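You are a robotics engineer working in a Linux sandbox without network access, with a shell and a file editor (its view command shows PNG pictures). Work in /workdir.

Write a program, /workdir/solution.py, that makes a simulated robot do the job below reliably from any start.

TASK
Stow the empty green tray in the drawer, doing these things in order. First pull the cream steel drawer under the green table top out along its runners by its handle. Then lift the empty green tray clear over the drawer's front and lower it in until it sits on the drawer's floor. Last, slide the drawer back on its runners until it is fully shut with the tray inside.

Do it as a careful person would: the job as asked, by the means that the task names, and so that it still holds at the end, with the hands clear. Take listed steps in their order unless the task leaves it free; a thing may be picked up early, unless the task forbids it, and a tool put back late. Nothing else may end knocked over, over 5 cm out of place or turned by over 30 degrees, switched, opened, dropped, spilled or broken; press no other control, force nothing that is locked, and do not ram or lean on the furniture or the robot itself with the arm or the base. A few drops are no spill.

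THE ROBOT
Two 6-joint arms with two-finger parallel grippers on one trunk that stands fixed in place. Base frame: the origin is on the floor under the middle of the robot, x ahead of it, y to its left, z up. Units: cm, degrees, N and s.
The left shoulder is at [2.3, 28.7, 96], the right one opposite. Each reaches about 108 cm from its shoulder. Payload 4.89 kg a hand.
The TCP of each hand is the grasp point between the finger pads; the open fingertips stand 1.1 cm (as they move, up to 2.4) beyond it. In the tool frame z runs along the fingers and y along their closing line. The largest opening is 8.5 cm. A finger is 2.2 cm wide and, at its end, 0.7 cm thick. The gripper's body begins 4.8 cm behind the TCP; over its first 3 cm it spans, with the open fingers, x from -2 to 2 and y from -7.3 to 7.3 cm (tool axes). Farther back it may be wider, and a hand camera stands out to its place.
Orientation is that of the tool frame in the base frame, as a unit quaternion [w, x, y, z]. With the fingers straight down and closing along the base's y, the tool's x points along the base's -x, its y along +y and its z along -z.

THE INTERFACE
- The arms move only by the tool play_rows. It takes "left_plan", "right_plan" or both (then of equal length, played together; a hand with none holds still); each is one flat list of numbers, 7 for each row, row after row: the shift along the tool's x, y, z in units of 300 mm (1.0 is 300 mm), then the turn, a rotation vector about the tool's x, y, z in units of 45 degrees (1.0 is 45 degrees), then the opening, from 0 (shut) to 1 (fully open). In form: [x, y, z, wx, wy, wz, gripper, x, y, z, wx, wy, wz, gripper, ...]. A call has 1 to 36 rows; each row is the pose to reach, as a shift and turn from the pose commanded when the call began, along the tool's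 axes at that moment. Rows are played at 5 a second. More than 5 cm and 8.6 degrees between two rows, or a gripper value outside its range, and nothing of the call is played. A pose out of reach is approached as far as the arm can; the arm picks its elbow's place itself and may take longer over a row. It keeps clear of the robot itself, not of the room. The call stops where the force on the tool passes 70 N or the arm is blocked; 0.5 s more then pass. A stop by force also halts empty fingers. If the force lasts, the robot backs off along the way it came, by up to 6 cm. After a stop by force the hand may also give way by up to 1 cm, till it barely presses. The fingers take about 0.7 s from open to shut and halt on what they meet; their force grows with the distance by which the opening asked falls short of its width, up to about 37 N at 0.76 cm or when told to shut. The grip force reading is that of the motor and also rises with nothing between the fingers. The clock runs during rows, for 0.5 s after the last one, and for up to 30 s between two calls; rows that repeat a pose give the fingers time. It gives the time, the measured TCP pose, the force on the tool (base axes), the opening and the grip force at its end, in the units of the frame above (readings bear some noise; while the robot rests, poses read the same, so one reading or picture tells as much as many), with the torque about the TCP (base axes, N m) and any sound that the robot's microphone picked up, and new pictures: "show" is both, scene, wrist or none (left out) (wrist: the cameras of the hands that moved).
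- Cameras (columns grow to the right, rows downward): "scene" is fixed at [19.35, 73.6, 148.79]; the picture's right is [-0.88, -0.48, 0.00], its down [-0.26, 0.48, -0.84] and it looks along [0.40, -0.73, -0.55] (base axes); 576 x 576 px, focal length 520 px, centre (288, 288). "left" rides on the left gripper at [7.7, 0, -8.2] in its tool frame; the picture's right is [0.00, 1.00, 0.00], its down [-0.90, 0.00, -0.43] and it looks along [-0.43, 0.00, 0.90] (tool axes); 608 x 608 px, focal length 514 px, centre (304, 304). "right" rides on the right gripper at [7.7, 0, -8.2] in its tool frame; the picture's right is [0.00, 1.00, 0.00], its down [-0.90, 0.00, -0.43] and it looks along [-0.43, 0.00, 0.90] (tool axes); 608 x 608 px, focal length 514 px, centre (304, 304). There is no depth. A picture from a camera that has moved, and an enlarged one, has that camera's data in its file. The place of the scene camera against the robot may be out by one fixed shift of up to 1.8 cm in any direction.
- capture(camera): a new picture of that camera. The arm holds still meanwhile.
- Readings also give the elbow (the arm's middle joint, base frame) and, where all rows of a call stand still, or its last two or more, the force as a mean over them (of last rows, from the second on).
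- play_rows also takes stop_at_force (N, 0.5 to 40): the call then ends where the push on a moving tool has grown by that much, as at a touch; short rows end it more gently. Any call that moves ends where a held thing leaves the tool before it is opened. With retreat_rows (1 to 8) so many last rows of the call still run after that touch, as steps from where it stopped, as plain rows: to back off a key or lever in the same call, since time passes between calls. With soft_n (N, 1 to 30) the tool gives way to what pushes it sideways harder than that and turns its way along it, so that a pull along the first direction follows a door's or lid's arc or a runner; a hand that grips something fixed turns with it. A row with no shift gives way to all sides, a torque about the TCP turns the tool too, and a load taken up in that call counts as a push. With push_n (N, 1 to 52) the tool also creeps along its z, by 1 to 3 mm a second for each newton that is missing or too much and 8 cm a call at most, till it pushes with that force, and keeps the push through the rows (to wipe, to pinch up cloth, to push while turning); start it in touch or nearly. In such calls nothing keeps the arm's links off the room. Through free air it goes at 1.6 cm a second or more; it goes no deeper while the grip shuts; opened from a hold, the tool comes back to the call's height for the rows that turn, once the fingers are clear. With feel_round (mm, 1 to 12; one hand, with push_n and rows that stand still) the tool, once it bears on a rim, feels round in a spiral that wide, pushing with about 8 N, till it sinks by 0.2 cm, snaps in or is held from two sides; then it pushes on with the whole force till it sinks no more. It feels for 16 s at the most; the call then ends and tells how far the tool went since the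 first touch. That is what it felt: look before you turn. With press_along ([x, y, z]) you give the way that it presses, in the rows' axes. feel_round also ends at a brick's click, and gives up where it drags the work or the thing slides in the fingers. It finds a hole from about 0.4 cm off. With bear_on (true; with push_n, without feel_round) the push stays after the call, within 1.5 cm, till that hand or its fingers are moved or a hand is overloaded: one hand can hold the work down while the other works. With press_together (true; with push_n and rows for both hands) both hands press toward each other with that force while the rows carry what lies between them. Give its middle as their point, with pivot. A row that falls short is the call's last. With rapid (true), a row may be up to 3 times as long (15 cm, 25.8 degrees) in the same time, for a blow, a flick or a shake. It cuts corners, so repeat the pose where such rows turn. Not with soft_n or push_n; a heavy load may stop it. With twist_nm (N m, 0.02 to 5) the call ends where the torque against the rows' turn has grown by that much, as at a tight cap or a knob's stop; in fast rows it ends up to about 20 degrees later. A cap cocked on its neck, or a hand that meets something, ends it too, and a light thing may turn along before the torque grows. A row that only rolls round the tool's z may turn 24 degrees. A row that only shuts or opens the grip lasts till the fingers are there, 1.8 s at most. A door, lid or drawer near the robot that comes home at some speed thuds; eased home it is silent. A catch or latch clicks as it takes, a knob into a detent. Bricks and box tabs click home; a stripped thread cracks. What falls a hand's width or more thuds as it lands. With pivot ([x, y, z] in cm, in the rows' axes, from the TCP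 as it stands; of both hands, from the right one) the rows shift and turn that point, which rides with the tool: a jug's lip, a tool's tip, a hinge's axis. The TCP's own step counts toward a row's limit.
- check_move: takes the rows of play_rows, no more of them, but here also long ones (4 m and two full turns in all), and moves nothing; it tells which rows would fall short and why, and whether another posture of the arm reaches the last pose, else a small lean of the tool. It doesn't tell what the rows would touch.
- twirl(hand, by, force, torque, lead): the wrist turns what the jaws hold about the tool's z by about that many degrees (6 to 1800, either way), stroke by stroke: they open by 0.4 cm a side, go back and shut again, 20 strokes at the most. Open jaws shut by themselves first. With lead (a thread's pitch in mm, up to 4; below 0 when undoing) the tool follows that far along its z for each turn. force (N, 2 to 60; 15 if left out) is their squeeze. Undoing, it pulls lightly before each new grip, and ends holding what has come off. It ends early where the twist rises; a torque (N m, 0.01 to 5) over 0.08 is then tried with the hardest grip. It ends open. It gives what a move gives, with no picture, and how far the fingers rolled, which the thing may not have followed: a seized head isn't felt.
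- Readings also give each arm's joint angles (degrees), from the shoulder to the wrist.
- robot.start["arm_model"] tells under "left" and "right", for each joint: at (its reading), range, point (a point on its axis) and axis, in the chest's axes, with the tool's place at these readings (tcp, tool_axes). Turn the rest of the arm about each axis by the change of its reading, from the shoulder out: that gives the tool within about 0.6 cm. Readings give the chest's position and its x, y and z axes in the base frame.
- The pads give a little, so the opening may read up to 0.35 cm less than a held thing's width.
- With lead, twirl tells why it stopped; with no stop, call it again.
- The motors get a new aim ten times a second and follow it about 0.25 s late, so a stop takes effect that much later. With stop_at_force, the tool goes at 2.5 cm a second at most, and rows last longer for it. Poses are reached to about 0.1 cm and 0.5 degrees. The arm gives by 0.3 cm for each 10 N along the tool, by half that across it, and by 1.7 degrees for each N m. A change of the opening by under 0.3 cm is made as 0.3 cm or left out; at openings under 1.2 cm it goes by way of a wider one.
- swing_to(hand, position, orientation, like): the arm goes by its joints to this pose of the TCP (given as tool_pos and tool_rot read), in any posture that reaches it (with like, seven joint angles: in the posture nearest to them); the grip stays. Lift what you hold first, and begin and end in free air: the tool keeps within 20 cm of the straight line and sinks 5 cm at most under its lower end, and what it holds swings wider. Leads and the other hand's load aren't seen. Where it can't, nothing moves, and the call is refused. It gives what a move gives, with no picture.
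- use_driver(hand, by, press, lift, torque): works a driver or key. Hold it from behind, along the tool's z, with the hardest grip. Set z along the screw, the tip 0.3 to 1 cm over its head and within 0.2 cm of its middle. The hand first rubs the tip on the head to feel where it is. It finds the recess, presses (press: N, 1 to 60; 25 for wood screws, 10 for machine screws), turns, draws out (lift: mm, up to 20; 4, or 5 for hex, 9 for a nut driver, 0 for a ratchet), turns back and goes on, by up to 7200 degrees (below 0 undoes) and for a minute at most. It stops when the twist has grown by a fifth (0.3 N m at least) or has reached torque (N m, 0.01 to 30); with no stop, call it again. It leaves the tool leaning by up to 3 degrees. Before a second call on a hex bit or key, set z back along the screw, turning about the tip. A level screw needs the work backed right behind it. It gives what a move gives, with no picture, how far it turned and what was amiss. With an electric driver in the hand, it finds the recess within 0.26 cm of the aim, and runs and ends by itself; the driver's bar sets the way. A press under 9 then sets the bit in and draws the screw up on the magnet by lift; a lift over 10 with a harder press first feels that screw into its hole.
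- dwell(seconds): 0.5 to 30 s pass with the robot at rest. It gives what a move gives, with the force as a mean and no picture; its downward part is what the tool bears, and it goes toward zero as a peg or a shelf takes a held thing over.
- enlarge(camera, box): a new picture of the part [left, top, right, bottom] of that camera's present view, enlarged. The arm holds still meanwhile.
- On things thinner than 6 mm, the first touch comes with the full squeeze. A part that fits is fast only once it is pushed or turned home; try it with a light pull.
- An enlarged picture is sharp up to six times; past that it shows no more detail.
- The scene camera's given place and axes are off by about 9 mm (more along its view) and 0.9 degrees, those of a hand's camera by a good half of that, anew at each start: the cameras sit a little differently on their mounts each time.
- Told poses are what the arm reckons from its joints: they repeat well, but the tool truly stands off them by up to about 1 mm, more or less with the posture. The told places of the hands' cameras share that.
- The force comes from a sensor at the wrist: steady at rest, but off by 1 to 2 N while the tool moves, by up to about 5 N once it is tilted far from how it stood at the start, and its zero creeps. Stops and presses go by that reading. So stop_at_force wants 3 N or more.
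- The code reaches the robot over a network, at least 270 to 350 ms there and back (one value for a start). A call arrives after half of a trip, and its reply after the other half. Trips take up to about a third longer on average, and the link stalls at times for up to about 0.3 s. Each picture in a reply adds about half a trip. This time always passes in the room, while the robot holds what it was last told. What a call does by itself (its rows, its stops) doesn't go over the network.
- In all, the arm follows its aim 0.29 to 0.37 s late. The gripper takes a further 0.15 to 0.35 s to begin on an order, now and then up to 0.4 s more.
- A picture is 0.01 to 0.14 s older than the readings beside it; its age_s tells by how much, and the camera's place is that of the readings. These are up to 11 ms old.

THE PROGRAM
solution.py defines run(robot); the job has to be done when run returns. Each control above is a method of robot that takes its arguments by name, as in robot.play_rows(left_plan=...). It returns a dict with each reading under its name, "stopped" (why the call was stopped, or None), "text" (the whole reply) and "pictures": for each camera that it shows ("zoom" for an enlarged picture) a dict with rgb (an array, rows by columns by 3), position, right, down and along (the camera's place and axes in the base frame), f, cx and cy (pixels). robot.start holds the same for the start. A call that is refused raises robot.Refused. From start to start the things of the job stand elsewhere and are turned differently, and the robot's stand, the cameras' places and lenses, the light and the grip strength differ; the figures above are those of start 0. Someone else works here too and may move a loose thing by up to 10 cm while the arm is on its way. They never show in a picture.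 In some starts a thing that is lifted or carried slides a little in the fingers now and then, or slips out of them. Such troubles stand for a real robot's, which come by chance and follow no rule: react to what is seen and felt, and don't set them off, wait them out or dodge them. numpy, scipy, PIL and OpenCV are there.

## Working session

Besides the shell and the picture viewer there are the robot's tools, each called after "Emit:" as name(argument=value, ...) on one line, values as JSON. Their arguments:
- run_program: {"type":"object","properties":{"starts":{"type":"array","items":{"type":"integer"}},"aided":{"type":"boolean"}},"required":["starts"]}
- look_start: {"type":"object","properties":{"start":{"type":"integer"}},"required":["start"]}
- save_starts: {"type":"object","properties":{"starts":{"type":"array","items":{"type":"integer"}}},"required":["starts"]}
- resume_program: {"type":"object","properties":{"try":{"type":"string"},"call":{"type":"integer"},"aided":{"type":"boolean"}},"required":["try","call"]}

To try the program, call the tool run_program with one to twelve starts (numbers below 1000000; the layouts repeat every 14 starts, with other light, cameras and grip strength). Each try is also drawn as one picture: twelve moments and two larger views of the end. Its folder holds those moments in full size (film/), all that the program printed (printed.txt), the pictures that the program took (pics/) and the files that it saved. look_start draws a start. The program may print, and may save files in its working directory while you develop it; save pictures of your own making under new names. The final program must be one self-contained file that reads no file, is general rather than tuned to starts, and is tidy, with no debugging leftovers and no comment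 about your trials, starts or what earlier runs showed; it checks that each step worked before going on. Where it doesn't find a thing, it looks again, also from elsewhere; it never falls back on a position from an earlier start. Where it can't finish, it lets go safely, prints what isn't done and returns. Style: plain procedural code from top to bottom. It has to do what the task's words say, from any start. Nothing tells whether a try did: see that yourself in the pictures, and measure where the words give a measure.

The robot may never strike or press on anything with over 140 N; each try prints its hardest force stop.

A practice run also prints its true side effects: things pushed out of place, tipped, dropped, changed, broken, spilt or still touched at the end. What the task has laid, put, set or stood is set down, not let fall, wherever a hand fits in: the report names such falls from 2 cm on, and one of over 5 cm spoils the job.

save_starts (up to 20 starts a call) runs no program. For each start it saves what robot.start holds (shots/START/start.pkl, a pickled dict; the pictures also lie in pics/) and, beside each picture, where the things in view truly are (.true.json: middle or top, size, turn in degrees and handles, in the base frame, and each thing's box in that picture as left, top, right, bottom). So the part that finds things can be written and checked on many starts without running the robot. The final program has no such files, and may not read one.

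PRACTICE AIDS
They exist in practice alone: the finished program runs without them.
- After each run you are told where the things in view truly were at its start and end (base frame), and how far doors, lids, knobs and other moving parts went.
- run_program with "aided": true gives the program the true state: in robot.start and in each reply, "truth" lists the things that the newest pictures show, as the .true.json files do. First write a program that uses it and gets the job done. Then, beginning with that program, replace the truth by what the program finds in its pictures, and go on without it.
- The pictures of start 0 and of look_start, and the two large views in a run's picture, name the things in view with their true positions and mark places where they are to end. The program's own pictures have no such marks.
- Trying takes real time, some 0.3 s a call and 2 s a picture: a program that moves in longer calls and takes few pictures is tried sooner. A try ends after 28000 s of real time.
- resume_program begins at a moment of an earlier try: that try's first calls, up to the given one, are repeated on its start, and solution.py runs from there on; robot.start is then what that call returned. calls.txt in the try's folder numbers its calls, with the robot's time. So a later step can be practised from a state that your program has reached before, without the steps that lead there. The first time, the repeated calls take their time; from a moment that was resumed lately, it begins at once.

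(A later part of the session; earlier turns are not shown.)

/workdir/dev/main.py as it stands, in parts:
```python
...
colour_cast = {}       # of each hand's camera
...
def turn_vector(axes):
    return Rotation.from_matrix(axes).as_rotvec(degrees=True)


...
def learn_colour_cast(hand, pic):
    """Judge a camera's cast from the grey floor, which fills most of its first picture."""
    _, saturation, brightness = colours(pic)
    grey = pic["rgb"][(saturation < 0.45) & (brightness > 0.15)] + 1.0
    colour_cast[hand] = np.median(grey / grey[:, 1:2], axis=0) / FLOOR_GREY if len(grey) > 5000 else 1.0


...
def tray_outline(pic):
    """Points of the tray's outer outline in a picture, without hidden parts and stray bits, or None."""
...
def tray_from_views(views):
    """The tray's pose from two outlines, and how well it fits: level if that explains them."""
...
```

Emit:
run_program(starts=[14,15,16,17,18,19,20,21,22,23,24,25], aided=true)

```text
start 14: the program ran to its end; ended at 202 s after 76 calls; force stops 0; side effects: none; picture: runs/021_start14/film.png
truly, at the start (base frame, cm): moulding table tool drawer middle [90.5, -21.0, 64.9], slid to 0.0 (shut 0.0, open 36.0); nozzle tray middle [92.1, 22.8, 82.2], turned 62.0 degrees; scrap housing middle [88.0, -27.1, 82.2], turned -90.0 degrees
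truly, at the end (base frame, cm): moulding table tool drawer middle [90.5, -21.0, 64.9], slid to -0.0 (shut 0.0, open 36.0); nozzle tray middle [92.9, -21.7, 63.7], turned 90.0 degrees; scrap housing middle [88.0, -13.1, 82.2], turned -90.0 degrees; scrap housing middle [88.0, -27.1, 82.2], turned -90.0 degrees; scrap tray middle [92.0, -20.0, 83.0], turned -90.0 degrees; scrap housing middle [96.0, -13.1, 82.2], turned -90.0 degrees; scrap housing middle [96.0, -27.1, 82.2], turned -90.0 degrees
truly, parts that move: moulding table tool drawer slides from 0 (shut) to 360 (open) mm: 0 at the start, 0 to 343.9 on the way, -0 at the end
Done: the tray is in the drawer and the drawer is shut.

start 15: the program ran to its end; ended at 247 s after 97 calls; force stops 0; side effects: none; picture: runs/021_start15/film.png
truly, at the start (base frame, cm): moulding table tool drawer middle [90.5, -21.0, 64.9], slid to 0.0 (shut 0.0, open 36.0); nozzle tray middle [87.4, 22.8, 82.2], turned -80.0 degrees; scrap housing middle [88.0, -27.1, 82.2], turned -90.0 degrees
truly, at the end (base frame, cm): moulding table tool drawer middle [90.5, -21.0, 64.9], slid to 0.0 (shut 0.0, open 36.0); nozzle tray middle [92.9, -21.3, 63.7], turned -90.0 degrees; scrap housing middle [88.0, -13.1, 82.2], turned -90.0 degrees; scrap housing middle [88.0, -27.1, 82.2], turned -90.0 degrees; scrap tray middle [92.0, -20.0, 83.0], turned -90.0 degrees; scrap housing middle [96.0, -13.1, 82.2], turned -90.0 degrees; scrap housing middle [96.0, -27.1, 82.2], turned -90.0 degrees
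truly, parts that move: moulding table tool drawer slides from 0 (shut) to 360 (open) mm: 0 at the start, 0 to 345.1 on the way, 0 at the end
Done: the tray is in the drawer and the drawer is shut.

start 16: the program ran to its end; ended at 322 s after 135 calls; force stops 0; side effects: none; picture: runs/021_start16/film.png
truly, at the start (base frame, cm): moulding table tool drawer middle [100.5, -21.0, 64.9], slid to 0.0 (shut 0.0, open 36.0); nozzle tray middle [102.9, 22.2, 82.2], turned -118.0 degrees
truly, at the end (base frame, cm): moulding table tool drawer middle [100.5, -21.0, 64.9], slid to 0.0 (shut 0.0, open 36.0); nozzle tray middle [100.4, -18.6, 63.7], turned 180.0 degrees; scrap housing middle [98.0, -13.1, 82.2], turned -90.0 degrees; scrap housing middle [98.0, -27.1, 82.2], turned -90.0 degrees; scrap tray middle [102.0, -20.0, 83.0], turned -90.0 degrees; scrap housing middle [106.0, -13.1, 82.2], turned -90.0 degrees; scrap housing middle [106.0, -27.1, 82.2], turned -90.0 degrees
truly, parts that move: moulding table tool drawer slides from 0 (shut) to 360 (open) mm: 0 at the start, 0 to 343.3 on the way, 0 at the end
Done: the tray is in the drawer and the drawer is shut.

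start 17: the program ran to its end; ended at 102 s after 43 calls; force stops 0; side effects: nozzle tray on the floor; nozzle tray was dropped, not set down; picture: runs/021_start17/film.png
truly, at the start (base frame, cm): moulding table tool drawer middle [100.5, -26.0, 64.9], slid to 0.0 (shut 0.0, open 36.0); nozzle tray middle [103.5, 14.4, 82.2], turned 38.0 degrees
truly, at the end (base frame, cm): moulding table tool drawer middle [65.8, -26.0, 64.9], slid to 34.7 (shut 0.0, open 36.0); nozzle tray middle [83.9, -11.1, 2.2], turned -84.0 degrees; moulding table tool drawer top [67.3, -26.0, 61.5], turned -90.0 degrees; scrap housing middle [98.0, -18.1, 82.2], turned -90.0 degrees
truly, parts that move: moulding table tool drawer slides from 0 (shut) to 360 (open) mm: 0 at the start, 0 to 347 on the way, 347 at the end
Not done: set the tray in it, shut the drawer (the tray lies on the floor, out of reach).

start 18: the program ran to its end; ended at 110 s after 43 calls; force stops 0; side effects: nozzle tray was dropped, not set down; picture: runs/021_start18/film.png
truly, at the start (base frame, cm): moulding table tool drawer middle [95.5, -26.0, 64.9], slid to 0.0 (shut 0.0, open 36.0); nozzle tray middle [96.2, 15.0, 82.2], turned -121.0 degrees
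truly, at the end (base frame, cm): 
truly, parts that move: moulding table tool drawer slides from 0 (shut) to 360 (open) mm: 0 at the start, 0 to 344.1 on the way, 344.1 at the end
Not done: set the tray in it, shut the drawer (the tray lies upside down).

start 19: the program ran to its end; ended at 309 s after 121 calls; force stops 0; side effects: none; picture: runs/021_start19/film.png
truly, at the start (base frame, cm): moulding table tool drawer middle [95.5, -16.0, 64.9], slid to 0.0 (shut 0.0, open 36.0); nozzle tray middle [96.1, 25.0, 82.2], turned 144.0 degrees; scrap housing middle [93.0, -22.1, 82.2], turned -90.0 degrees; scrap tray middle [97.0, -15.0, 83.0], turned -90.0 degrees; scrap housing middle [93.0, -8.1, 82.2], turned -90.0 degrees; scrap housing middle [101.0, -22.1, 82.2], turned -90.0 degrees
truly, at the end (base frame, cm): moulding table tool drawer middle [95.5, -16.0, 64.9], slid to 0.0 (shut 0.0, open 36.0); nozzle tray middle [97.6, -14.8, 63.7], turned 90.0 degrees; scrap housing middle [93.0, -8.1, 82.2], turned -90.0 degrees; scrap housing middle [93.0, -22.1, 82.2], turned -90.0 degrees; scrap tray middle [97.0, -15.0, 83.0], turned -90.0 degrees; scrap housing middle [101.0, -8.1, 82.2], turned -90.0 degrees; scrap housing middle [101.0, -22.1, 82.2], turned -90.0 degrees
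truly, parts that move: moulding table tool drawer slides from 0 (shut) to 360 (open) mm: 0 at the start, 0 to 345.4 on the way, 0 at the end
Done: the tray is in the drawer and the drawer is shut.

start 20: the program ran to its end; ended at 197 s after 76 calls; force stops 0; side effects: none; picture: runs/021_start20/film.png
truly, at the start (base frame, cm): moulding table tool drawer middle [100.5, -21.0, 64.9], slid to 0.0 (shut 0.0, open 36.0); nozzle tray middle [97.9, 17.8, 82.2], turned 11.0 degrees; scrap housing middle [98.0, -27.1, 82.2], turned -90.0 degrees
truly, at the end (base frame, cm): moulding table tool drawer middle [100.5, -21.0, 64.9], slid to 0.0 (shut 0.0, open 36.0); nozzle tray middle [102.8, -21.2, 63.7], turned 0.0 degrees; scrap housing middle [98.0, -13.1, 82.2], turned -90.0 degrees; scrap housing middle [98.0, -27.1, 82.2], turned -90.0 degrees; scrap tray middle [102.0, -20.0, 83.0], turned -90.0 degrees; scrap housing middle [106.0, -13.1, 82.2], turned -90.0 degrees; scrap housing middle [106.0, -27.1, 82.2], turned -90.0 degrees
truly, parts that move: moulding table tool drawer slides from 0 (shut) to 360 (open) mm: 0 at the start, 0 to 345.7 on the way, 0 at the end
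Done: the tray is in the drawer and the drawer is shut.

start 21: the program ran to its end; ended at 231 s after 93 calls; force stops 0; side effects: none; picture: runs/021_start21/film.png
truly, at the start (base frame, cm): moulding table tool drawer middle [95.5, -21.0, 64.9], slid to 0.0 (shut 0.0, open 36.0); nozzle tray middle [94.2, 15.9, 82.2], turned -155.0 degrees
truly, at the end (base frame, cm): moulding table tool drawer middle [95.5, -21.0, 64.9], slid to 0.0 (shut 0.0, open 36.0); nozzle tray middle [97.8, -21.2, 63.7], turned -90.0 degrees; scrap housing middle [93.0, -13.1, 82.2], turned -90.0 degrees; scrap housing middle [93.0, -27.1, 82.2], turned -90.0 degrees; scrap tray middle [97.0, -20.0, 83.0], turned -90.0 degrees; scrap housing middle [101.0, -13.1, 82.2], turned -90.0 degrees; scrap housing middle [101.0, -27.1, 82.2], turned -90.0 degrees
truly, parts that move: moulding table tool drawer slides from 0 (shut) to 360 (open) mm: 0 at the start, 0 to 345.2 on the way, 0 at the end
Done: the tray is in the drawer and the drawer is shut.

start 22: the program ran to its end; ended at 150 s after 68 calls; force stops 0; side effects: nozzle tray was dropped, not set down; picture: runs/021_start22/film.png
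truly, at the start (base frame, cm): moulding table tool drawer middle [95.5, -26.0, 64.9], slid to 0.0 (shut 0.0, open 36.0); nozzle tray middle [98.1, 17.8, 82.2], turned 45.0 degrees; scrap housing middle [93.0, -32.1, 82.2], turned -90.0 degrees
truly, at the end (base frame, cm): moulding table tool drawer middle [60.9, -26.0, 64.9], slid to 34.66 (shut 0.0, open 36.0); moulding table tool drawer top [62.3, -26.0, 61.5], turned -90.0 degrees; pellet cup middle [100.8, 40.0, 85.0], turned 90.0 degrees
truly, parts that move: moulding table tool drawer slides from 0 (shut) to 360 (open) mm: 0 at the start, 0 to 346.6 on the way, 346.6 at the end
Not done: set the tray in it, shut the drawer (the tray was not found).

start 23: the program ran to its end; ended at 198 s after 74 calls; force stops 0; side effects: none; picture: runs/021_start23/film.png
truly, at the start (base frame, cm): moulding table tool drawer middle [100.5, -21.0, 64.9], slid to 0.0 (shut 0.0, open 36.0); nozzle tray middle [100.3, 16.6, 82.2], turned -37.0 degrees
truly, at the end (base frame, cm): moulding table tool drawer middle [100.5, -21.0, 64.9], slid to 0.0 (shut 0.0, open 36.0); nozzle tray middle [98.3, -21.3, 63.7], turned 90.0 degrees; scrap housing middle [98.0, -13.1, 82.2], turned -90.0 degrees; scrap housing middle [98.0, -27.1, 82.2], turned -90.0 degrees; scrap tray middle [102.0, -20.0, 83.0], turned -90.0 degrees; scrap housing middle [106.0, -13.1, 82.2], turned -90.0 degrees; scrap housing middle [106.0, -27.1, 82.2], turned -90.0 degrees
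truly, parts that move: moulding table tool drawer slides from 0 (shut) to 360 (open) mm: 0 at the start, 0 to 341.4 on the way, 0 at the end
Done: the tray is in the drawer and the drawer is shut.

start 24: the program ran to its end; ended at 211 s after 86 calls; force stops 0; side effects: none; picture: runs/021_start24/film.png
truly, at the start (base frame, cm): moulding table tool drawer middle [100.5, -26.0, 64.9], slid to 0.0 (shut 0.0, open 36.0); nozzle tray middle [97.6, 16.8, 82.2], turned -115.0 degrees
truly, at the end (base frame, cm): moulding table tool drawer middle [100.5, -26.0, 64.9], slid to 0.0 (shut 0.0, open 36.0); nozzle tray middle [101.6, -27.7, 63.7], turned 90.0 degrees; scrap housing middle [98.0, -18.1, 82.2], turned -90.0 degrees; scrap housing middle [98.0, -32.1, 82.2], turned -90.0 degrees; scrap tray middle [102.0, -25.0, 83.0], turned -90.0 degrees; scrap housing middle [106.0, -18.1, 82.2], turned -90.0 degrees; scrap housing middle [106.0, -32.1, 82.2], turned -90.0 degrees
truly, parts that move: moulding table tool drawer slides from 0 (shut) to 360 (open) mm: 0 at the start, 0 to 345 on the way, 0 at the end
Done: the tray is in the drawer and the drawer is shut.

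start 25: the program ran to its end; ended at 108 s after 43 calls; force stops 0; side effects: nozzle tray was dropped, not set down; picture: runs/021_start25/film.png
truly, at the start (base frame, cm): moulding table tool drawer middle [90.5, -26.0, 64.9], slid to 0.0 (shut 0.0, open 36.0); nozzle tray middle [87.9, 11.7, 82.2], turned 52.0 degrees; scrap housing middle [88.0, -32.1, 82.2], turned -90.0 degrees; scrap housing middle [96.0, -32.1, 82.2], turned -90.0 degrees; scrap tray middle [92.0, -25.0, 83.0], turned -90.0 degrees
truly, at the end (base frame, cm): 
truly, parts that move: moulding table tool drawer slides from 0 (shut) to 360 (open) mm: 0 at the start, 0 to 348.1 on the way, 348.1 at the end
Not done: set the tray in it, shut the drawer (the tray lies upside down).
```

```bash
cd /workdir; cp dev/main.py solution.py; for r in runs/021_*; do echo "${r##*start} $(grep -h DROP $r/log.txt) | $(grep -c 'held thing left' $r/log.txt) | $(tail -c 60 $r/printed.txt | tr -d '\n' | sed 's/.*Done: the.*/ok/')"; done
```

```text
14 DROP [15. 25.] H [ 68. -21.]  [81.3, 8.8, 82.2] y88.0 t0 | 0 | ok
15 DROP [12. 22.] H [ 68. -21.]  [80.7, 3.3, 85.7] y-78.0 t24 | 0 | ok
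16 DROP [ 9. 19.] H [ 77. -21.]  [89.1, 3.4, 85.1] y-162.0 t27 | 3 | ok
17 DROP [ 6. 15.] H [ 77. -26.]  [83.9, -11.1, 2.2] y-84.0 t180 | 0 | shut the drawer (the tray lies on the floor, out of reach).
18 DROP [ 3. 12.] H [ 72. -26.]  | 0 | he tray in it, shut the drawer (the tray lies upside down).
19 DROP [-0.  9.] H [ 72. -16.]  [48.3, -23.4, 69.3] y90.0 t62 | 2 | ok
20 DROP [14. 25.] H [ 77. -21.]  [90.6, 7.1, 82.2] y2.0 t0 | 0 | ok
21 DROP [12. 22.] H [ 72. -21.]  [86.0, 3.7, 85.6] y-81.0 t23 | 0 | ok
22 DROP [ 9. 19.] H [ 73. -26.]  [58.5, 40.3, 2.2] y16.0 t0 | 0 | t the tray in it, shut the drawer (the tray was not found).
23 DROP [ 6. 15.] H [ 77. -21.]  [63.8, -12.9, 63.7] y99.0 t0 | 0 | ok
24 DROP [ 2. 12.] H [ 77. -26.]  [77.9, -27.0, 63.7] y107.0 t0 | 0 | ok
25 DROP [-0.  9.] H [ 67. -26.]  | 0 | he tray in it, shut the drawer (the tray lies upside down).
```

```bash
cd /workdir; md5sum solution.py runs/020_start1031/solution.py
```

```text
6a97a3a4bbcaba446d6968295554c2d9  solution.py
6a97a3a4bbcaba446d6968295554c2d9  runs/020_start1031/solution.py
```

Emit:
run_program(starts=[5010,5011,5012,5013,5014,5015,5016,5017,5018,5019])

```text
start 5010: the program ran to its end; ended at 218 s after 77 calls; force stops 0; side effects: none; picture: runs/022_start5010/film.png
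truly, at the start (base frame, cm): moulding table tool drawer middle [95.5, -21.0, 64.9], slid to 0.0 (shut 0.0, open 36.0); nozzle tray middle [98.3, 19.4, 82.2], turned -116.0 degrees
truly, at the end (base frame, cm): moulding table tool drawer middle [95.5, -21.0, 64.9], slid to 0.0 (shut 0.0, open 36.0); nozzle tray middle [98.0, -21.3, 63.7], turned -90.0 degrees; scrap housing middle [93.0, -13.1, 82.2], turned -90.0 degrees; scrap housing middle [93.0, -27.1, 82.2], turned -90.0 degrees; scrap tray middle [97.0, -20.0, 83.0], turned -90.0 degrees; scrap housing middle [101.0, -13.1, 82.2], turned -90.0 degrees; scrap housing middle [101.0, -27.1, 82.2], turned -90.0 degrees
truly, parts that move: moulding table tool drawer slides from 0 (shut) to 360 (open) mm: 0 at the start, 0 to 343.2 on the way, 0 at the end
Done: the tray is in the drawer and the drawer is shut.

start 5011: the program ran to its end; ended at 164 s after 57 calls; force stops 0; side effects: none; picture: runs/022_start5011/film.png
truly, at the start (base frame, cm): moulding table tool drawer middle [95.5, -26.0, 64.9], slid to 0.0 (shut 0.0, open 36.0); nozzle tray middle [96.3, 15.3, 82.2], turned 82.0 degrees
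truly, at the end (base frame, cm): moulding table tool drawer middle [95.5, -26.0, 64.9], slid to 0.0 (shut 0.0, open 36.0); nozzle tray middle [97.9, -26.2, 63.7], turned 90.0 degrees; scrap housing middle [93.0, -18.1, 82.2], turned -90.0 degrees; scrap housing middle [93.0, -32.1, 82.2], turned -90.0 degrees; scrap tray middle [97.0, -25.0, 83.0], turned -90.0 degrees; scrap housing middle [101.0, -18.1, 82.2], turned -90.0 degrees; scrap housing middle [101.0, -32.1, 82.2], turned -90.0 degrees
truly, parts that move: moulding table tool drawer slides from 0 (shut) to 360 (open) mm: 0 at the start, 0 to 346.3 on the way, 0 at the end
Done: the tray is in the drawer and the drawer is shut.

start 5012: the program ran to its end; ended at 154 s after 57 calls; force stops 0; side effects: none; picture: runs/022_start5012/film.png
truly, at the start (base frame, cm): moulding table tool drawer middle [90.5, -21.0, 64.9], slid to 0.0 (shut 0.0, open 36.0); nozzle tray middle [92.1, 22.8, 82.2], turned 62.0 degrees; scrap housing middle [88.0, -27.1, 82.2], turned -90.0 degrees; scrap tray middle [92.0, -20.0, 83.0], turned -90.0 degrees; scrap housing middle [88.0, -13.1, 82.2], turned -90.0 degrees; scrap housing middle [96.0, -27.1, 82.2], turned -90.0 degrees
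truly, at the end (base frame, cm): moulding table tool drawer middle [90.5, -21.0, 64.9], slid to 0.0 (shut 0.0, open 36.0); nozzle tray middle [92.6, -19.5, 63.7], turned 90.0 degrees; scrap housing middle [88.0, -13.1, 82.2], turned -90.0 degrees; scrap housing middle [88.0, -27.1, 82.2], turned -90.0 degrees; scrap tray middle [92.0, -20.0, 83.0], turned -90.0 degrees; scrap housing middle [96.0, -13.1, 82.2], turned -90.0 degrees; scrap housing middle [96.0, -27.1, 82.2], turned -90.0 degrees
truly, parts that move: moulding table tool drawer slides from 0 (shut) to 360 (open) mm: 0 at the start, 0 to 341.8 on the way, 0 at the end
Done: the tray is in the drawer and the drawer is shut.

start 5013: the program ran to its end; ended at 160 s after 69 calls; force stops 0; side effects: nozzle tray on the floor; picture: runs/022_start5013/film.png
truly, at the start (base frame, cm): moulding table tool drawer middle [90.5, -21.0, 64.9], slid to 0.0 (shut 0.0, open 36.0); nozzle tray middle [87.4, 22.8, 82.2], turned -80.0 degrees; scrap housing middle [88.0, -27.1, 82.2], turned -90.0 degrees; scrap housing middle [88.0, -13.1, 82.2], turned -90.0 degrees
truly, at the end (base frame, cm): moulding table tool drawer middle [55.9, -21.0, 64.9], slid to 34.57 (shut 0.0, open 36.0); moulding table tool drawer top [57.4, -21.0, 61.5], turned -90.0 degrees; pellet cup middle [92.0, 47.5, 85.0], turned 90.0 degrees
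truly, parts that move: moulding table tool drawer slides from 0 (shut) to 360 (open) mm: 0 at the start, 0 to 345.7 on the way, 345.7 at the end
Not done: set the tray in it, shut the drawer (the tray was not found).

start 5014: the program ran to its end; ended at 189 s after 74 calls; force stops 0; side effects: none; picture: runs/022_start5014/film.png
truly, at the start (base frame, cm): moulding table tool drawer middle [100.5, -21.0, 64.9], slid to 0.0 (shut 0.0, open 36.0); nozzle tray middle [102.9, 22.2, 82.2], turned -118.0 degrees
truly, at the end (base frame, cm): moulding table tool drawer middle [100.5, -21.0, 64.9], slid to 0.0 (shut 0.0, open 36.0); nozzle tray middle [101.8, -23.5, 63.7], turned 180.0 degrees; scrap housing middle [98.0, -13.1, 82.2], turned -90.0 degrees; scrap housing middle [98.0, -27.1, 82.2], turned -90.0 degrees; scrap tray middle [102.0, -20.0, 83.0], turned -90.0 degrees; scrap housing middle [106.0, -13.1, 82.2], turned -90.0 degrees; scrap housing middle [106.0, -27.1, 82.2], turned -90.0 degrees
truly, parts that move: moulding table tool drawer slides from 0 (shut) to 360 (open) mm: 0 at the start, 0 to 341.4 on the way, 0 at the end
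Done: the tray is in the drawer and the drawer is shut.

start 5015: the program ran to its end; ended at 160 s after 57 calls; force stops 0; side effects: none; picture: runs/022_start5015/film.png
truly, at the start (base frame, cm): moulding table tool drawer middle [100.5, -26.0, 64.9], slid to 0.0 (shut 0.0, open 36.0); nozzle tray middle [103.5, 14.4, 82.2], turned 38.0 degrees; scrap housing middle [98.0, -32.1, 82.2], turned -90.0 degrees
truly, at the end (base frame, cm): moulding table tool drawer middle [100.5, -26.0, 64.9], slid to 0.0 (shut 0.0, open 36.0); nozzle tray middle [103.0, -27.7, 63.7], turned 0.0 degrees; scrap housing middle [98.0, -18.1, 82.2], turned -90.0 degrees; scrap housing middle [98.0, -32.1, 82.2], turned -90.0 degrees; scrap tray middle [102.0, -25.0, 83.0], turned -90.0 degrees; scrap housing middle [106.0, -18.1, 82.2], turned -90.0 degrees; scrap housing middle [106.0, -32.1, 82.2], turned -90.0 degrees
truly, parts that move: moulding table tool drawer slides from 0 (shut) to 360 (open) mm: 0 at the start, 0 to 344.4 on the way, 0 at the end
Done: the tray is in the drawer and the drawer is shut.

start 5016: the program ran to its end; ended at 162 s after 57 calls; force stops 0; side effects: none; picture: runs/022_start5016/film.png
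truly, at the start (base frame, cm): moulding table tool drawer middle [95.5, -26.0, 64.9], slid to 0.0 (shut 0.0, open 36.0); nozzle tray middle [96.2, 15.0, 82.2], turned -121.0 degrees; scrap housing middle [93.0, -32.1, 82.2], turned -90.0 degrees
truly, at the end (base frame, cm): moulding table tool drawer middle [95.5, -26.0, 64.9], slid to 0.0 (shut 0.0, open 36.0); nozzle tray middle [97.9, -24.9, 63.7], turned -90.0 degrees; scrap housing middle [93.0, -18.1, 82.2], turned -90.0 degrees; scrap housing middle [93.0, -32.1, 82.2], turned -90.0 degrees; scrap tray middle [97.0, -25.0, 83.0], turned -90.0 degrees; scrap housing middle [101.0, -18.1, 82.2], turned -90.0 degrees; scrap housing middle [101.0, -32.1, 82.2], turned -90.0 degrees
truly, parts that move: moulding table tool drawer slides from 0 (shut) to 360 (open) mm: 0 at the start, 0 to 345.9 on the way, 0 at the end
Done: the tray is in the drawer and the drawer is shut.

start 5017: the program ran to its end; ended at 162 s after 57 calls; force stops 0; side effects: none; picture: runs/022_start5017/film.png
truly, at the start (base frame, cm): moulding table tool drawer middle [95.5, -16.0, 64.9], slid to 0.0 (shut 0.0, open 36.0); nozzle tray middle [96.1, 25.0, 82.2], turned 144.0 degrees; scrap housing middle [93.0, -22.1, 82.2], turned -90.0 degrees; scrap tray middle [97.0, -15.0, 83.0], turned -90.0 degrees; scrap housing middle [93.0, -8.1, 82.2], turned -90.0 degrees; scrap housing middle [101.0, -22.1, 82.2], turned -90.0 degrees
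truly, at the end (base frame, cm): moulding table tool drawer middle [95.5, -16.0, 64.9], slid to 0.0 (shut 0.0, open 36.0); nozzle tray middle [97.7, -14.5, 63.7], turned 91.0 degrees; scrap housing middle [93.0, -8.1, 82.2], turned -90.0 degrees; scrap housing middle [93.0, -22.1, 82.2], turned -90.0 degrees; scrap tray middle [97.0, -15.0, 83.0], turned -90.0 degrees; scrap housing middle [101.0, -8.1, 82.2], turned -90.0 degrees; scrap housing middle [101.0, -22.1, 82.2], turned -90.0 degrees
truly, parts that move: moulding table tool drawer slides from 0 (shut) to 360 (open) mm: 0 at the start, 0 to 346.7 on the way, 0 at the end
Done: the tray is in the drawer and the drawer is shut.

start 5018: the program ran to its end; ended at 160 s after 57 calls; force stops 0; side effects: none; picture: runs/022_start5018/film.png
truly, at the start (base frame, cm): moulding table tool drawer middle [100.5, -21.0, 64.9], slid to 0.0 (shut 0.0, open 36.0); nozzle tray middle [97.9, 17.8, 82.2], turned 11.0 degrees; scrap housing middle [98.0, -27.1, 82.2], turned -90.0 degrees
truly, at the end (base frame, cm): moulding table tool drawer middle [100.5, -21.0, 64.9], slid to 0.0 (shut 0.0, open 36.0); nozzle tray middle [102.7, -21.5, 63.7], turned 0.0 degrees; scrap housing middle [98.0, -13.1, 82.2], turned -90.0 degrees; scrap housing middle [98.0, -27.1, 82.2], turned -90.0 degrees; scrap tray middle [102.0, -20.0, 83.0], turned -90.0 degrees; scrap housing middle [106.0, -13.1, 82.2], turned -90.0 degrees; scrap housing middle [106.0, -27.1, 82.2], turned -90.0 degrees
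truly, parts that move: moulding table tool drawer slides from 0 (shut) to 360 (open) mm: 0 at the start, 0 to 343.3 on the way, 0 at the end
Done: the tray is in the drawer and the drawer is shut.

start 5019: the program ran to its end; ended at 160 s after 57 calls; force stops 0; side effects: none; picture: runs/022_start5019/film.png
truly, at the start (base frame, cm): moulding table tool drawer middle [95.5, -21.0, 64.9], slid to 0.0 (shut 0.0, open 36.0); nozzle tray middle [94.2, 15.9, 82.2], turned -155.0 degrees; scrap housing middle [93.0, -27.1, 82.2], turned -90.0 degrees
truly, at the end (base frame, cm): moulding table tool drawer middle [95.5, -21.0, 64.9], slid to 0.0 (shut 0.0, open 36.0); nozzle tray middle [97.8, -21.4, 63.7], turned -90.0 degrees; scrap housing middle [93.0, -13.1, 82.2], turned -90.0 degrees; scrap housing middle [93.0, -27.1, 82.2], turned -90.0 degrees; scrap tray middle [97.0, -20.0, 83.0], turned -90.0 degrees; scrap housing middle [101.0, -13.1, 82.2], turned -90.0 degrees; scrap housing middle [101.0, -27.1, 82.2], turned -90.0 degrees
truly, parts that move: moulding table tool drawer slides from 0 (shut) to 360 (open) mm: 0 at the start, 0 to 344.4 on the way, 0 at the end
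Done: the tray is in the drawer and the drawer is shut.
```

```bash
cd /workdir; r=runs/022_start5013; sed -n 21,70p $r/calls.txt | awk '{printf "%s:%s%s ",$1,$2,($4=="capture"?"C":"")}'; echo; ls $r/film | tr '\n' ' '; for f in $r/pics/*left.json; do echo -n "$(basename $f .json) "; python -c "
import json,sys;j=json.load(open('$f'));print(j['position'],j['along'])"; done | head -14
```

```text
21:60.6 22:61.0C 23:63.1 24:63.5C 25:68.8 26:70.1 27:70.6C 28:72.5 29:76.7 30:77.2C 31:80.6 32:83.2 33:85.1 34:88.2 35:90.2 36:95.1 37:95.5C 38:97.5 39:97.9C 40:102.5 41:103.8 42:104.2C 43:106.1 44:110.2 45:110.5C 46:113.9 47:116.4 48:117.8 49:120.0 50:123.3 51:125.4 52:128.8 53:129.1C 54:131.9 55:132.4C 56:136.6 57:137.0C 58:140.0 59:140.4C 60:144.8 61:145.2C 62:149.2 63:149.6C 64:152.1 65:152.4C 66:154.5 67:154.9C 68:159.1 69:159.5C 
00_0s.png 01_12s.png 02_27s.png 03_51s.png 04_63s.png 05_77s.png 06_90s.png 07_103s.png 08_116s.png 09_132s.png 10_149s.png 11_160s.png 000_left [54.25, 17.84, 112.19] [0.4297, 0.0005, -0.9029]
029_left [75.22, 30.09, 118.42] [0.4153, -0.219, -0.8829]
032_left [72.0, 15.4, 118.43] [0.4423, 0.1629, -0.8819]
036_left [81.8, 14.68, 101.62] [-0.0779, 0.425, -0.9018]
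040_left [81.26, 13.76, 91.63] [-0.0667, 0.4283, -0.9012]
049_left [75.56, 20.72, 120.69] [0.3848, -0.2716, -0.8821]
052_left [69.32, 5.62, 119.23] [0.5351, 0.0818, -0.8408]
056_left [81.67, 17.01, 101.63] [0.042, -0.4292, -0.9022]
060_left [82.14, 16.27, 91.3] [0.0457, -0.4264, -0.9034]
070_left [63.91, 8.41, 120.7] [0.3139, -0.3449, -0.8846]
073_left [75.31, 30.15, 118.27] [0.4136, -0.2286, -0.8813]
075_left [49.57, -5.41, 105.23] [0.1964, -0.4211, -0.8855]
078_left [72.08, 3.29, 116.93] [0.3925, -0.373, -0.8407]
080_left [75.18, 51.48, 118.54] [0.4654, -0.0852, -0.881]
```

View /workdir/runs/022_start5013/film.png

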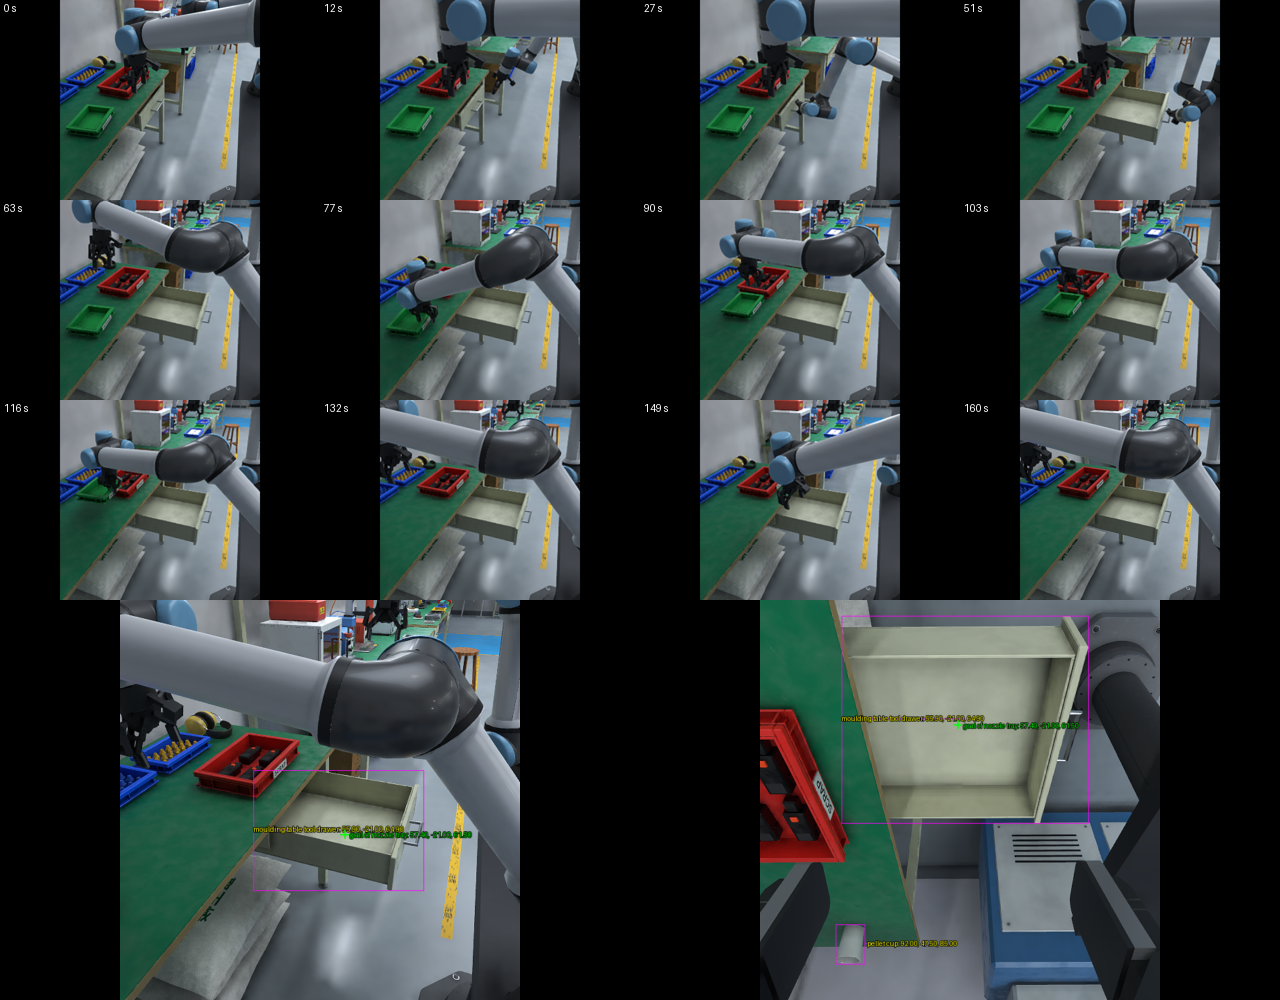

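```bash
cd /workdir/dev; cat > sim2d.py <<'E'
import numpy as np,sys
# side view; x inward, z up (handle frame); theta>0 = nose (low x end) down
RECTS=[(4.5,80,10,13),(13.5,15.3,12,19),(33.7,35.5,12,19),(15,34,12,16.6),(-40,40,-9,-5.5),(-30.5,-27,-9,6.5)]
PTS=[(4.5,13),(13.5,19),(15.3,19),(33.7,19),(-27,6.5)]
def sim(x,z,th,vx,w,L,mu,T=1.2,dt=4e-4,rects=RECTS,pts=PTS):
    x,z,th,vx,w,L,mu=[np.array(a,float).ravel().copy() for a in np.broadcast_arrays(x,z,th,vx,w,L,mu)]
    vz=0*x; a=L/2; b=2.25; k2=L*L/12*1.35+1.7; K=1.2e4; C=150.
    def force(px,pz,nx,nz,d):
        rx,rz=px-x,pz-z; ux,uz=vx-w*rz,vz+w*rx
        m=1/(1+(rx*nz-rz*nx)**2/k2)
        N=np.where(d>0,np.maximum(0,m*(K*d-C*1.3*(ux*nx+uz*nz))),0)
        ut=-ux*nz+uz*nx; F=np.clip(-500*m*ut,-mu*N,mu*N)
        fx,fz=N*nx-F*nz,N*nz+F*nx
        return np.array([fx,fz,rx*fz-rz*fx])
    for _ in range(int(T/dt)):
        c,s=np.cos(th),np.sin(th); F=np.zeros((3,len(x)))
        for sx in(-1,1):
            for sz in(-1,1):
                px,pz=x+c*sx*a-s*sz*b,z+s*sx*a+c*sz*b
                D=0*x;NX=0*x;NZ=0*x
                for x0,x1,z0,z1 in rects:
                    l,r,t=px-x0,x1-px,z1-pz; d=np.minimum(np.minimum(l,r),t); d=np.where(pz>z0,d,-1); on=d>D
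                    D=np.where(on,d,D); NZ=np.where(on,d==t,NZ); NX=np.where(on,(d==r)*1.-(d==l),NX)
                F+=force(px,pz,NX,NZ,D)
        for px,pz in pts:
            u,v=c*(px-x)+s*(pz-z),-s*(px-x)+c*(pz-z); du,dv=a-abs(u),b-abs(v); iu=du<dv
            lu,lv=np.where(iu,-np.sign(u),0),np.where(iu,0,-np.sign(v))
            F+=force(px+0*x,pz+0*x,c*lu-s*lv,s*lu+c*lv,np.minimum(du,dv))
        vx+=dt*F[0]; vz+=dt*(F[1]-981); w+=dt*F[2]/k2; x+=dt*vx; z+=dt*vz; th+=dt*w
    return x,z,(np.degrees(th)+180)%360-180
def sym(x,z,t):
    t=abs(t); return np.where(t>120,'X',np.where(t>72,'s',np.where(t>12,'/',np.where(z<0,'.','_'))))
if __name__=='__main__':
    X=np.arange(20,-9,-1.0)
    cfg=[(L,p,h,v) for L in(16,20) for p,h,v in((0,9.5,-22),(0,7.5,-22),(0,9.5,-5),(0,9.5,-50),(-15,9.5,-22),(-30,9.5,-22),(15,9.5,-22),(30,9.5,-22),(0,16,-22))]
    mus=(0.4,0.8)
    A=np.array([(x,13+h+2.25+L/2*abs(np.sin(np.radians(p))),np.radians(p),v,0,L,mu) for L,p,h,v in cfg for mu in mus for x in X])
    R=sym(*sim(*A.T)).reshape(len(cfg),2,-1)
    print('x from 20 to -8')
    for c,r in zip(cfg,R): print(str(c).ljust(22),*[''.join(q)+f' {sum(k in "Xs" for k in q):2d}' for q in r])
E
time python sim2d.py
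```

```text
x from 20 to -8
(16, 0, 9.5, -22)      ////_///...sXXXXXXXXX........ 10 ////_//////XXXXXXXXXX........ 10
(16, 0, 7.5, -22)      _///_////...XXXXXXXXX........  9 _///_///////XXXXXXXXX........  9
(16, 0, 9.5, -5)       __///_///....XXXXXXXXXX...... 10 __///_//////XXXXXXXXXXX...... 11
(16, 0, 9.5, -50)      /_///...XXXXXXXXX............  9 /_//////XXXXXXXXX............  9
(16, -15, 9.5, -22)    ///////...XXXXXXXXXX......... 10 /////////XXXXXXXXXXX......... 11
(16, -30, 9.5, -22)    //XX///..XXXXXXXXXX.......... 12 /.XX///_XXXXXXXXXXs.......... 13
(16, 15, 9.5, -22)     ////////..XXXXXXXXXX......... 10 //////////_XXXXXXXXX.........  9
(16, 30, 9.5, -22)     ///..//......XXXXXX..........  6 //////////X_XXXXXXX..........  8
(16, 0, 16, -22)       //_////..XXXXXXXXXXX......... 11 //_////sXXXXXXXXXXXX......... 13
(20, 0, 9.5, -22)      __//_/..../XXXXXXXXXX........ 10 __//_////X/XXXXXXXXXX........ 11
(20, 0, 7.5, -22)      ___/_./..../XXXXXXXXs........  9 ___/_///////XXXXXXXXs........  9
(20, 0, 9.5, -5)       ____/_....../XXXXXXXXXX/..... 10 ____/_/////XsXXXXXXXXXX/..... 12
(20, 0, 9.5, -50)      /_./...sXXXXXXXXX............ 10 /_/////XXXXXXXXXX............ 10
(20, -15, 9.5, -22)    _//......XXXXXXXXXXX......... 11 _/_////X/XXXXXXXXXXX......... 12
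(20, -30, 9.5, -22)    .//.....XXXXXXXXXXX.......... 11 _///XX/sXXXXXXXXXX........... 13
(20, 15, 9.5, -22)     __/_./.../XXXXXXXXXXX........ 11 __////////XXXXXXXXXXX/....... 11
(20, 30, 9.5, -22)     //........XXXXXXXXXX......... 10 __///////sXXXXXXXXXX/........ 11
(20, 0, 16, -22)       _/_./.../XXXXXXXXXXXX........ 12 _/_////X/XXXXXXXXXXXX........ 13
real	0m3.154s
user	0m3.160s
sys	0m0.039s
```

```bash
cd /workdir/dev; cat > sim2e.py <<'E'
from sim2d import *
def lowest(x,p,L,m):
    th=np.radians(p); c,s=np.cos(th),np.sin(th)
    u=np.r_[np.linspace(-L/2,L/2,80),np.full(20,-L/2),np.full(20,L/2)]; v=np.r_[np.full(80,-2.25),np.linspace(-2.25,2.25,20),np.linspace(-2.25,2.25,20)]
    px,pz=x+c*u-s*v,s*u+c*v
    top=np.where(px>13.5-m,19,np.where(px>4.5-m,13,-5.5))
    return (top+m-pz).max()
X=np.arange(24,-9,-1.0)
cfg=[(L,p,m,v) for L in(16,20) for p in(30,40,50,60) for m,v in((2,-22),(3.5,-22),(2,-8))]
mus=(0.4,0.8)
A=np.array([(x,lowest(x,p,L,m),np.radians(p),v,0,L,mu) for L,p,m,v in cfg for mu in mus for x in X])
R=sym(*sim(*A.T)).reshape(len(cfg),2,-1)
print('x from 24 to -8')
for c,r in zip(cfg,R): print(str(c).ljust(20),*[''.join(q)+f' {sum(k in "Xs" for k in q):2d}' for q in r])
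E
python sim2e.py
```

```text
x from 24 to -8
(16, 30, 2, -22)     ____////.///....X.XXXXXXXX.......  9 ____///////////_XXXXXXXXXX....... 10
(16, 30, 3.5, -22)   ___////..///...X..XXXXXXX........  8 ____///////////X_XXXXXXXX........  9
(16, 30, 2, -8)      _____///_/////....XXXXXXXXX......  9 ______///////////s_sXXXXXXX......  9
(16, 40, 2, -22)     _____//X..///......XXXXXX........  7 _____//////////_XXXXXXXXX........  9
(16, 40, 3.5, -22)   ____//.X/////..X..XXXXXX.........  8 ____//_///////__XXXXXXXX.........  8
(16, 40, 2, -8)      ______///./////..X..XXXXXX.......  7 ______///_////////_XsXXXXX.......  7
(16, 50, 2, -22)     ______.X.//////X..sXXXXX.........  8 ______/////////_XsXXXXXX.........  8
(16, 50, 3.5, -22)   ______XX./////....XXXXX..........  7 ______/s//////XXssXXXXX.......... 10
(16, 50, 2, -8)      _______/.X./////sX..XXXXXX.......  9 _______//////////_XXXXXXXX.......  8
(16, 60, 2, -22)     _______X.///////..XXXX...........  5 _______X////////s.XXXX...........  6
(16, 60, 3.5, -22)   _______.////////..XXXX...........  4 _______/////////.sXXXs...........  5
(16, 60, 2, -8)      ________X.///////...XXXXX........  6 ________/////////X.sXXXXX........  7
(20, 30, 2, -22)     ____///......../XXX/XXX//........  6 _______////////sXXXXXXXs//.......  9
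(20, 30, 3.5, -22)   ____//......../XXX/XXXXX/........  8 ______////////sXXXXXXXXX/........ 10
(20, 30, 2, -8)      _______//../...../XXsXXXX//......  7 _________////////sXXXXXXXs//.....  9
(20, 40, 2, -22)     _____/XX.../......./XXX//........  5 _____/_////////XXsXXXXX//........  8
(20, 40, 3.5, -22)   ___//.X.../......./XXXXs.........  6 _____/_///////XXXXXXXXXs/........ 10
(20, 40, 2, -8)      ______//............/sXXX//......  4 ________/_////////XXXXXXX///.....  7
(20, 50, 2, -22)     _____.XX.///....../XXXX//........  6 _____////__///XX./sXXXX//........  7
(20, 50, 3.5, -22)   ____.X././//......XXXXX/.........  6 ____/////_///XXX./XXXXX//........  8
(20, 50, 2, -8)      ______/.XX.///....../XXXs//......  6 _______////_////XX//XXXXX//......  7
(20, 60, 2, -22)     ______..../////...XXXX////.......  4 ______//////_//X./XXXX/////......  5
(20, 60, 3.5, -22)   ______X..//////../XXXX////.......  5 ______/////_///../XXXs////.......  4
(20, 60, 2, -8)      _______XX...////....sXXX////.....  6 _______/////////XX./XXXX/////....  6
```

```bash
cd /workdir/dev; cat > t16.py <<'E'
import glob,json,re,numpy as np
from PIL import Image
import main
from main import *
def load(f):
    j=json.load(open(f)); p={k:(np.array(v) if isinstance(v,list) else v) for k,v in j.items()}
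    p['rgb']=np.array(Image.open(f[:-5]+'.png').convert('RGB')); return p
for r in sorted(glob.glob('../runs/019_*')+glob.glob('../runs/020_*')+glob.glob('../runs/022_*')):
    calls=[l.split() for l in open(r+'/calls.txt') if re.match(r'\d+ ',l)]
    if 56<len(calls)<62: continue
    pat=''.join('C' if c[3]=='capture' else '.' for c in calls)[20:]
    fs=sorted(glob.glob(r+'/pics/*_left.json')); learn_colour_cast('left',load(fs[0]))
    P=[load(f) for f in fs[1:]]; o=[]
    for a,b in zip(P,P[1:]):
        if 0.19<-a['right'][2]<0.22 and 0.19<b['right'][2]<0.22 and min(a['position'][2],b['position'][2])>103:
            v=[dict(p,rgb=p['rgb']/colour_cast['left']) for p in (a,b)]; v=[(p,tray_outline(p)) for p in v]
            if any(x[1] is None for x in v): continue
            t,s=tray_from_views(v); o.append(f"{np.round(t[0]).astype(int)} y{turn_vector(t[1])[2]%180:.0f}")
    print(r[-4:],pat,*o,sep='  ')
E
python t16.py; cd ..; md5sum solution.py dev/main.py
```

```text
1009  .C.C..C.....C.C.C..C..C......C.C.C..C..C......C.C..C..C....C......C.C..C..........  [88 24 82] y100  [84 31 82] y99  [87 19 82] y93  [89 12 82] y90
1012  .C.C..C..C...C.C...C..C....C......C.C..C..........  [96 15 83] y59  [92 12 83] y59
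1017  .C.C..C.....C.C...C..C....C......C.C..C..........  [100  17  82] y143  [107  19  82] y142
1019  .C.C..C..C....C.....C.C..C..C...C.....C.C..C..........  [88 12 82] y52
1020  .C.C..C..C...C.C.C..C..C....C......C.C..C..........  [98 19 82] y64  [90 15 82] y65
1021  .C.C..C..C.......C.C.C.C.C.C.C.C.C  [96 16 82] y82  [63 12 -1] y0
1024  .C.C..C..C...C.C.C...C..C....C......C.C..C..........  [103  21  82] y62  [95 22 82] y62
1026  .C.C..C..C......C.C..C..C....C......C.C..C..........  [96 15 82] y59  [95 14 82] y66  [ 63 -26  64] y90
1029  .C.C..C..C....C.....C.C..C..C...C.....C.C..C..........  [94 16 82] y26
1030  .C.C..C..C...C.C.C..C..C....C......C.C..C..........  [97 18 82] y45  [91 21 82] y45  [ 63 -26  64] y90
5010  .C.C..C..C....C......C.C..C..............................  [98 19 82] y64
5013  .C.C..C..C......C.C..C..C.......C.C.C.C.C.C.C.C.C  [87 23 82] y100  [89 10 82] y96
5014  .C.C..C..C....C.....C.C..C..C...C.....C.C..C..........  [102  23  82] y63  [ 68 -23  63] y6  [ 67 -23  63] y180
6a97a3a4bbcaba446d6968295554c2d9  solution.py
6a97a3a4bbcaba446d6968295554c2d9  dev/main.py
```

```bash
cd /workdir && md5sum solution.py dev/main.py && ls runs | tail -15 && ls runs/022_start5010 && cat runs/022_start5010/printed.txt && cut -c1-170 runs/022_start5010/calls.txt | tail -50
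```

```text
6a97a3a4bbcaba446d6968295554c2d9  solution.py
6a97a3a4bbcaba446d6968295554c2d9  dev/main.py
021_start21
021_start22
021_start23
021_start24
021_start25
022_start5010
022_start5011
022_start5012
022_start5013
022_start5014
022_start5015
022_start5016
022_start5017
022_start5018
022_start5019
calls.txt
film
film.png
pics
printed.txt
solution.py
Done: the tray is in the drawer and the drawer is shut.
28 71.5 s play_rows
29 75.5 s play_rows
30 75.8 s capture
31 79.2 s play_rows
32 81.5 s play_rows
33 83.3 s play_rows
34 86.2 s play_rows
35 86.6 s capture
36 89.5 s play_rows
37 94.9 s play_rows
38 97.6 s play_rows
39 99.6 s play_rows
40 101.9 s play_rows
41 107.3 s play_rows
42 107.6 s capture
43 109.5 s play_rows
44 109.8 s capture
45 114.5 s play_rows
46 115.6 s play_rows
47 116.0 s capture
48 120.0 s play_rows
49 122.0 s play_rows
50 123.6 s play_rows
51 126.7 s play_rows
52 129.7 s play_rows
53 144.0 s play_rows
54 152.1 s play_rows
55 156.0 s play_rows
56 159.8 s play_rows
57 163.6 s play_rows
58 167.1 s play_rows
59 169.3 s play_rows
60 171.4 s play_rows
61 173.3 s play_rows
62 176.8 s play_rows
63 179.7 s play_rows
64 181.8 s play_rows
65 185.2 s play_rows
66 188.6 s play_rows
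67 191.5 s play_rows
68 195.1 s play_rows
69 197.2 s play_rows
70 199.3 s play_rows
71 201.1 s play_rows
72 204.7 s play_rows
73 207.7 s play_rows
74 209.6 s play_rows
75 212.4 s play_rows
76 215.9 s play_rows
77 218.0 s play_rows
```

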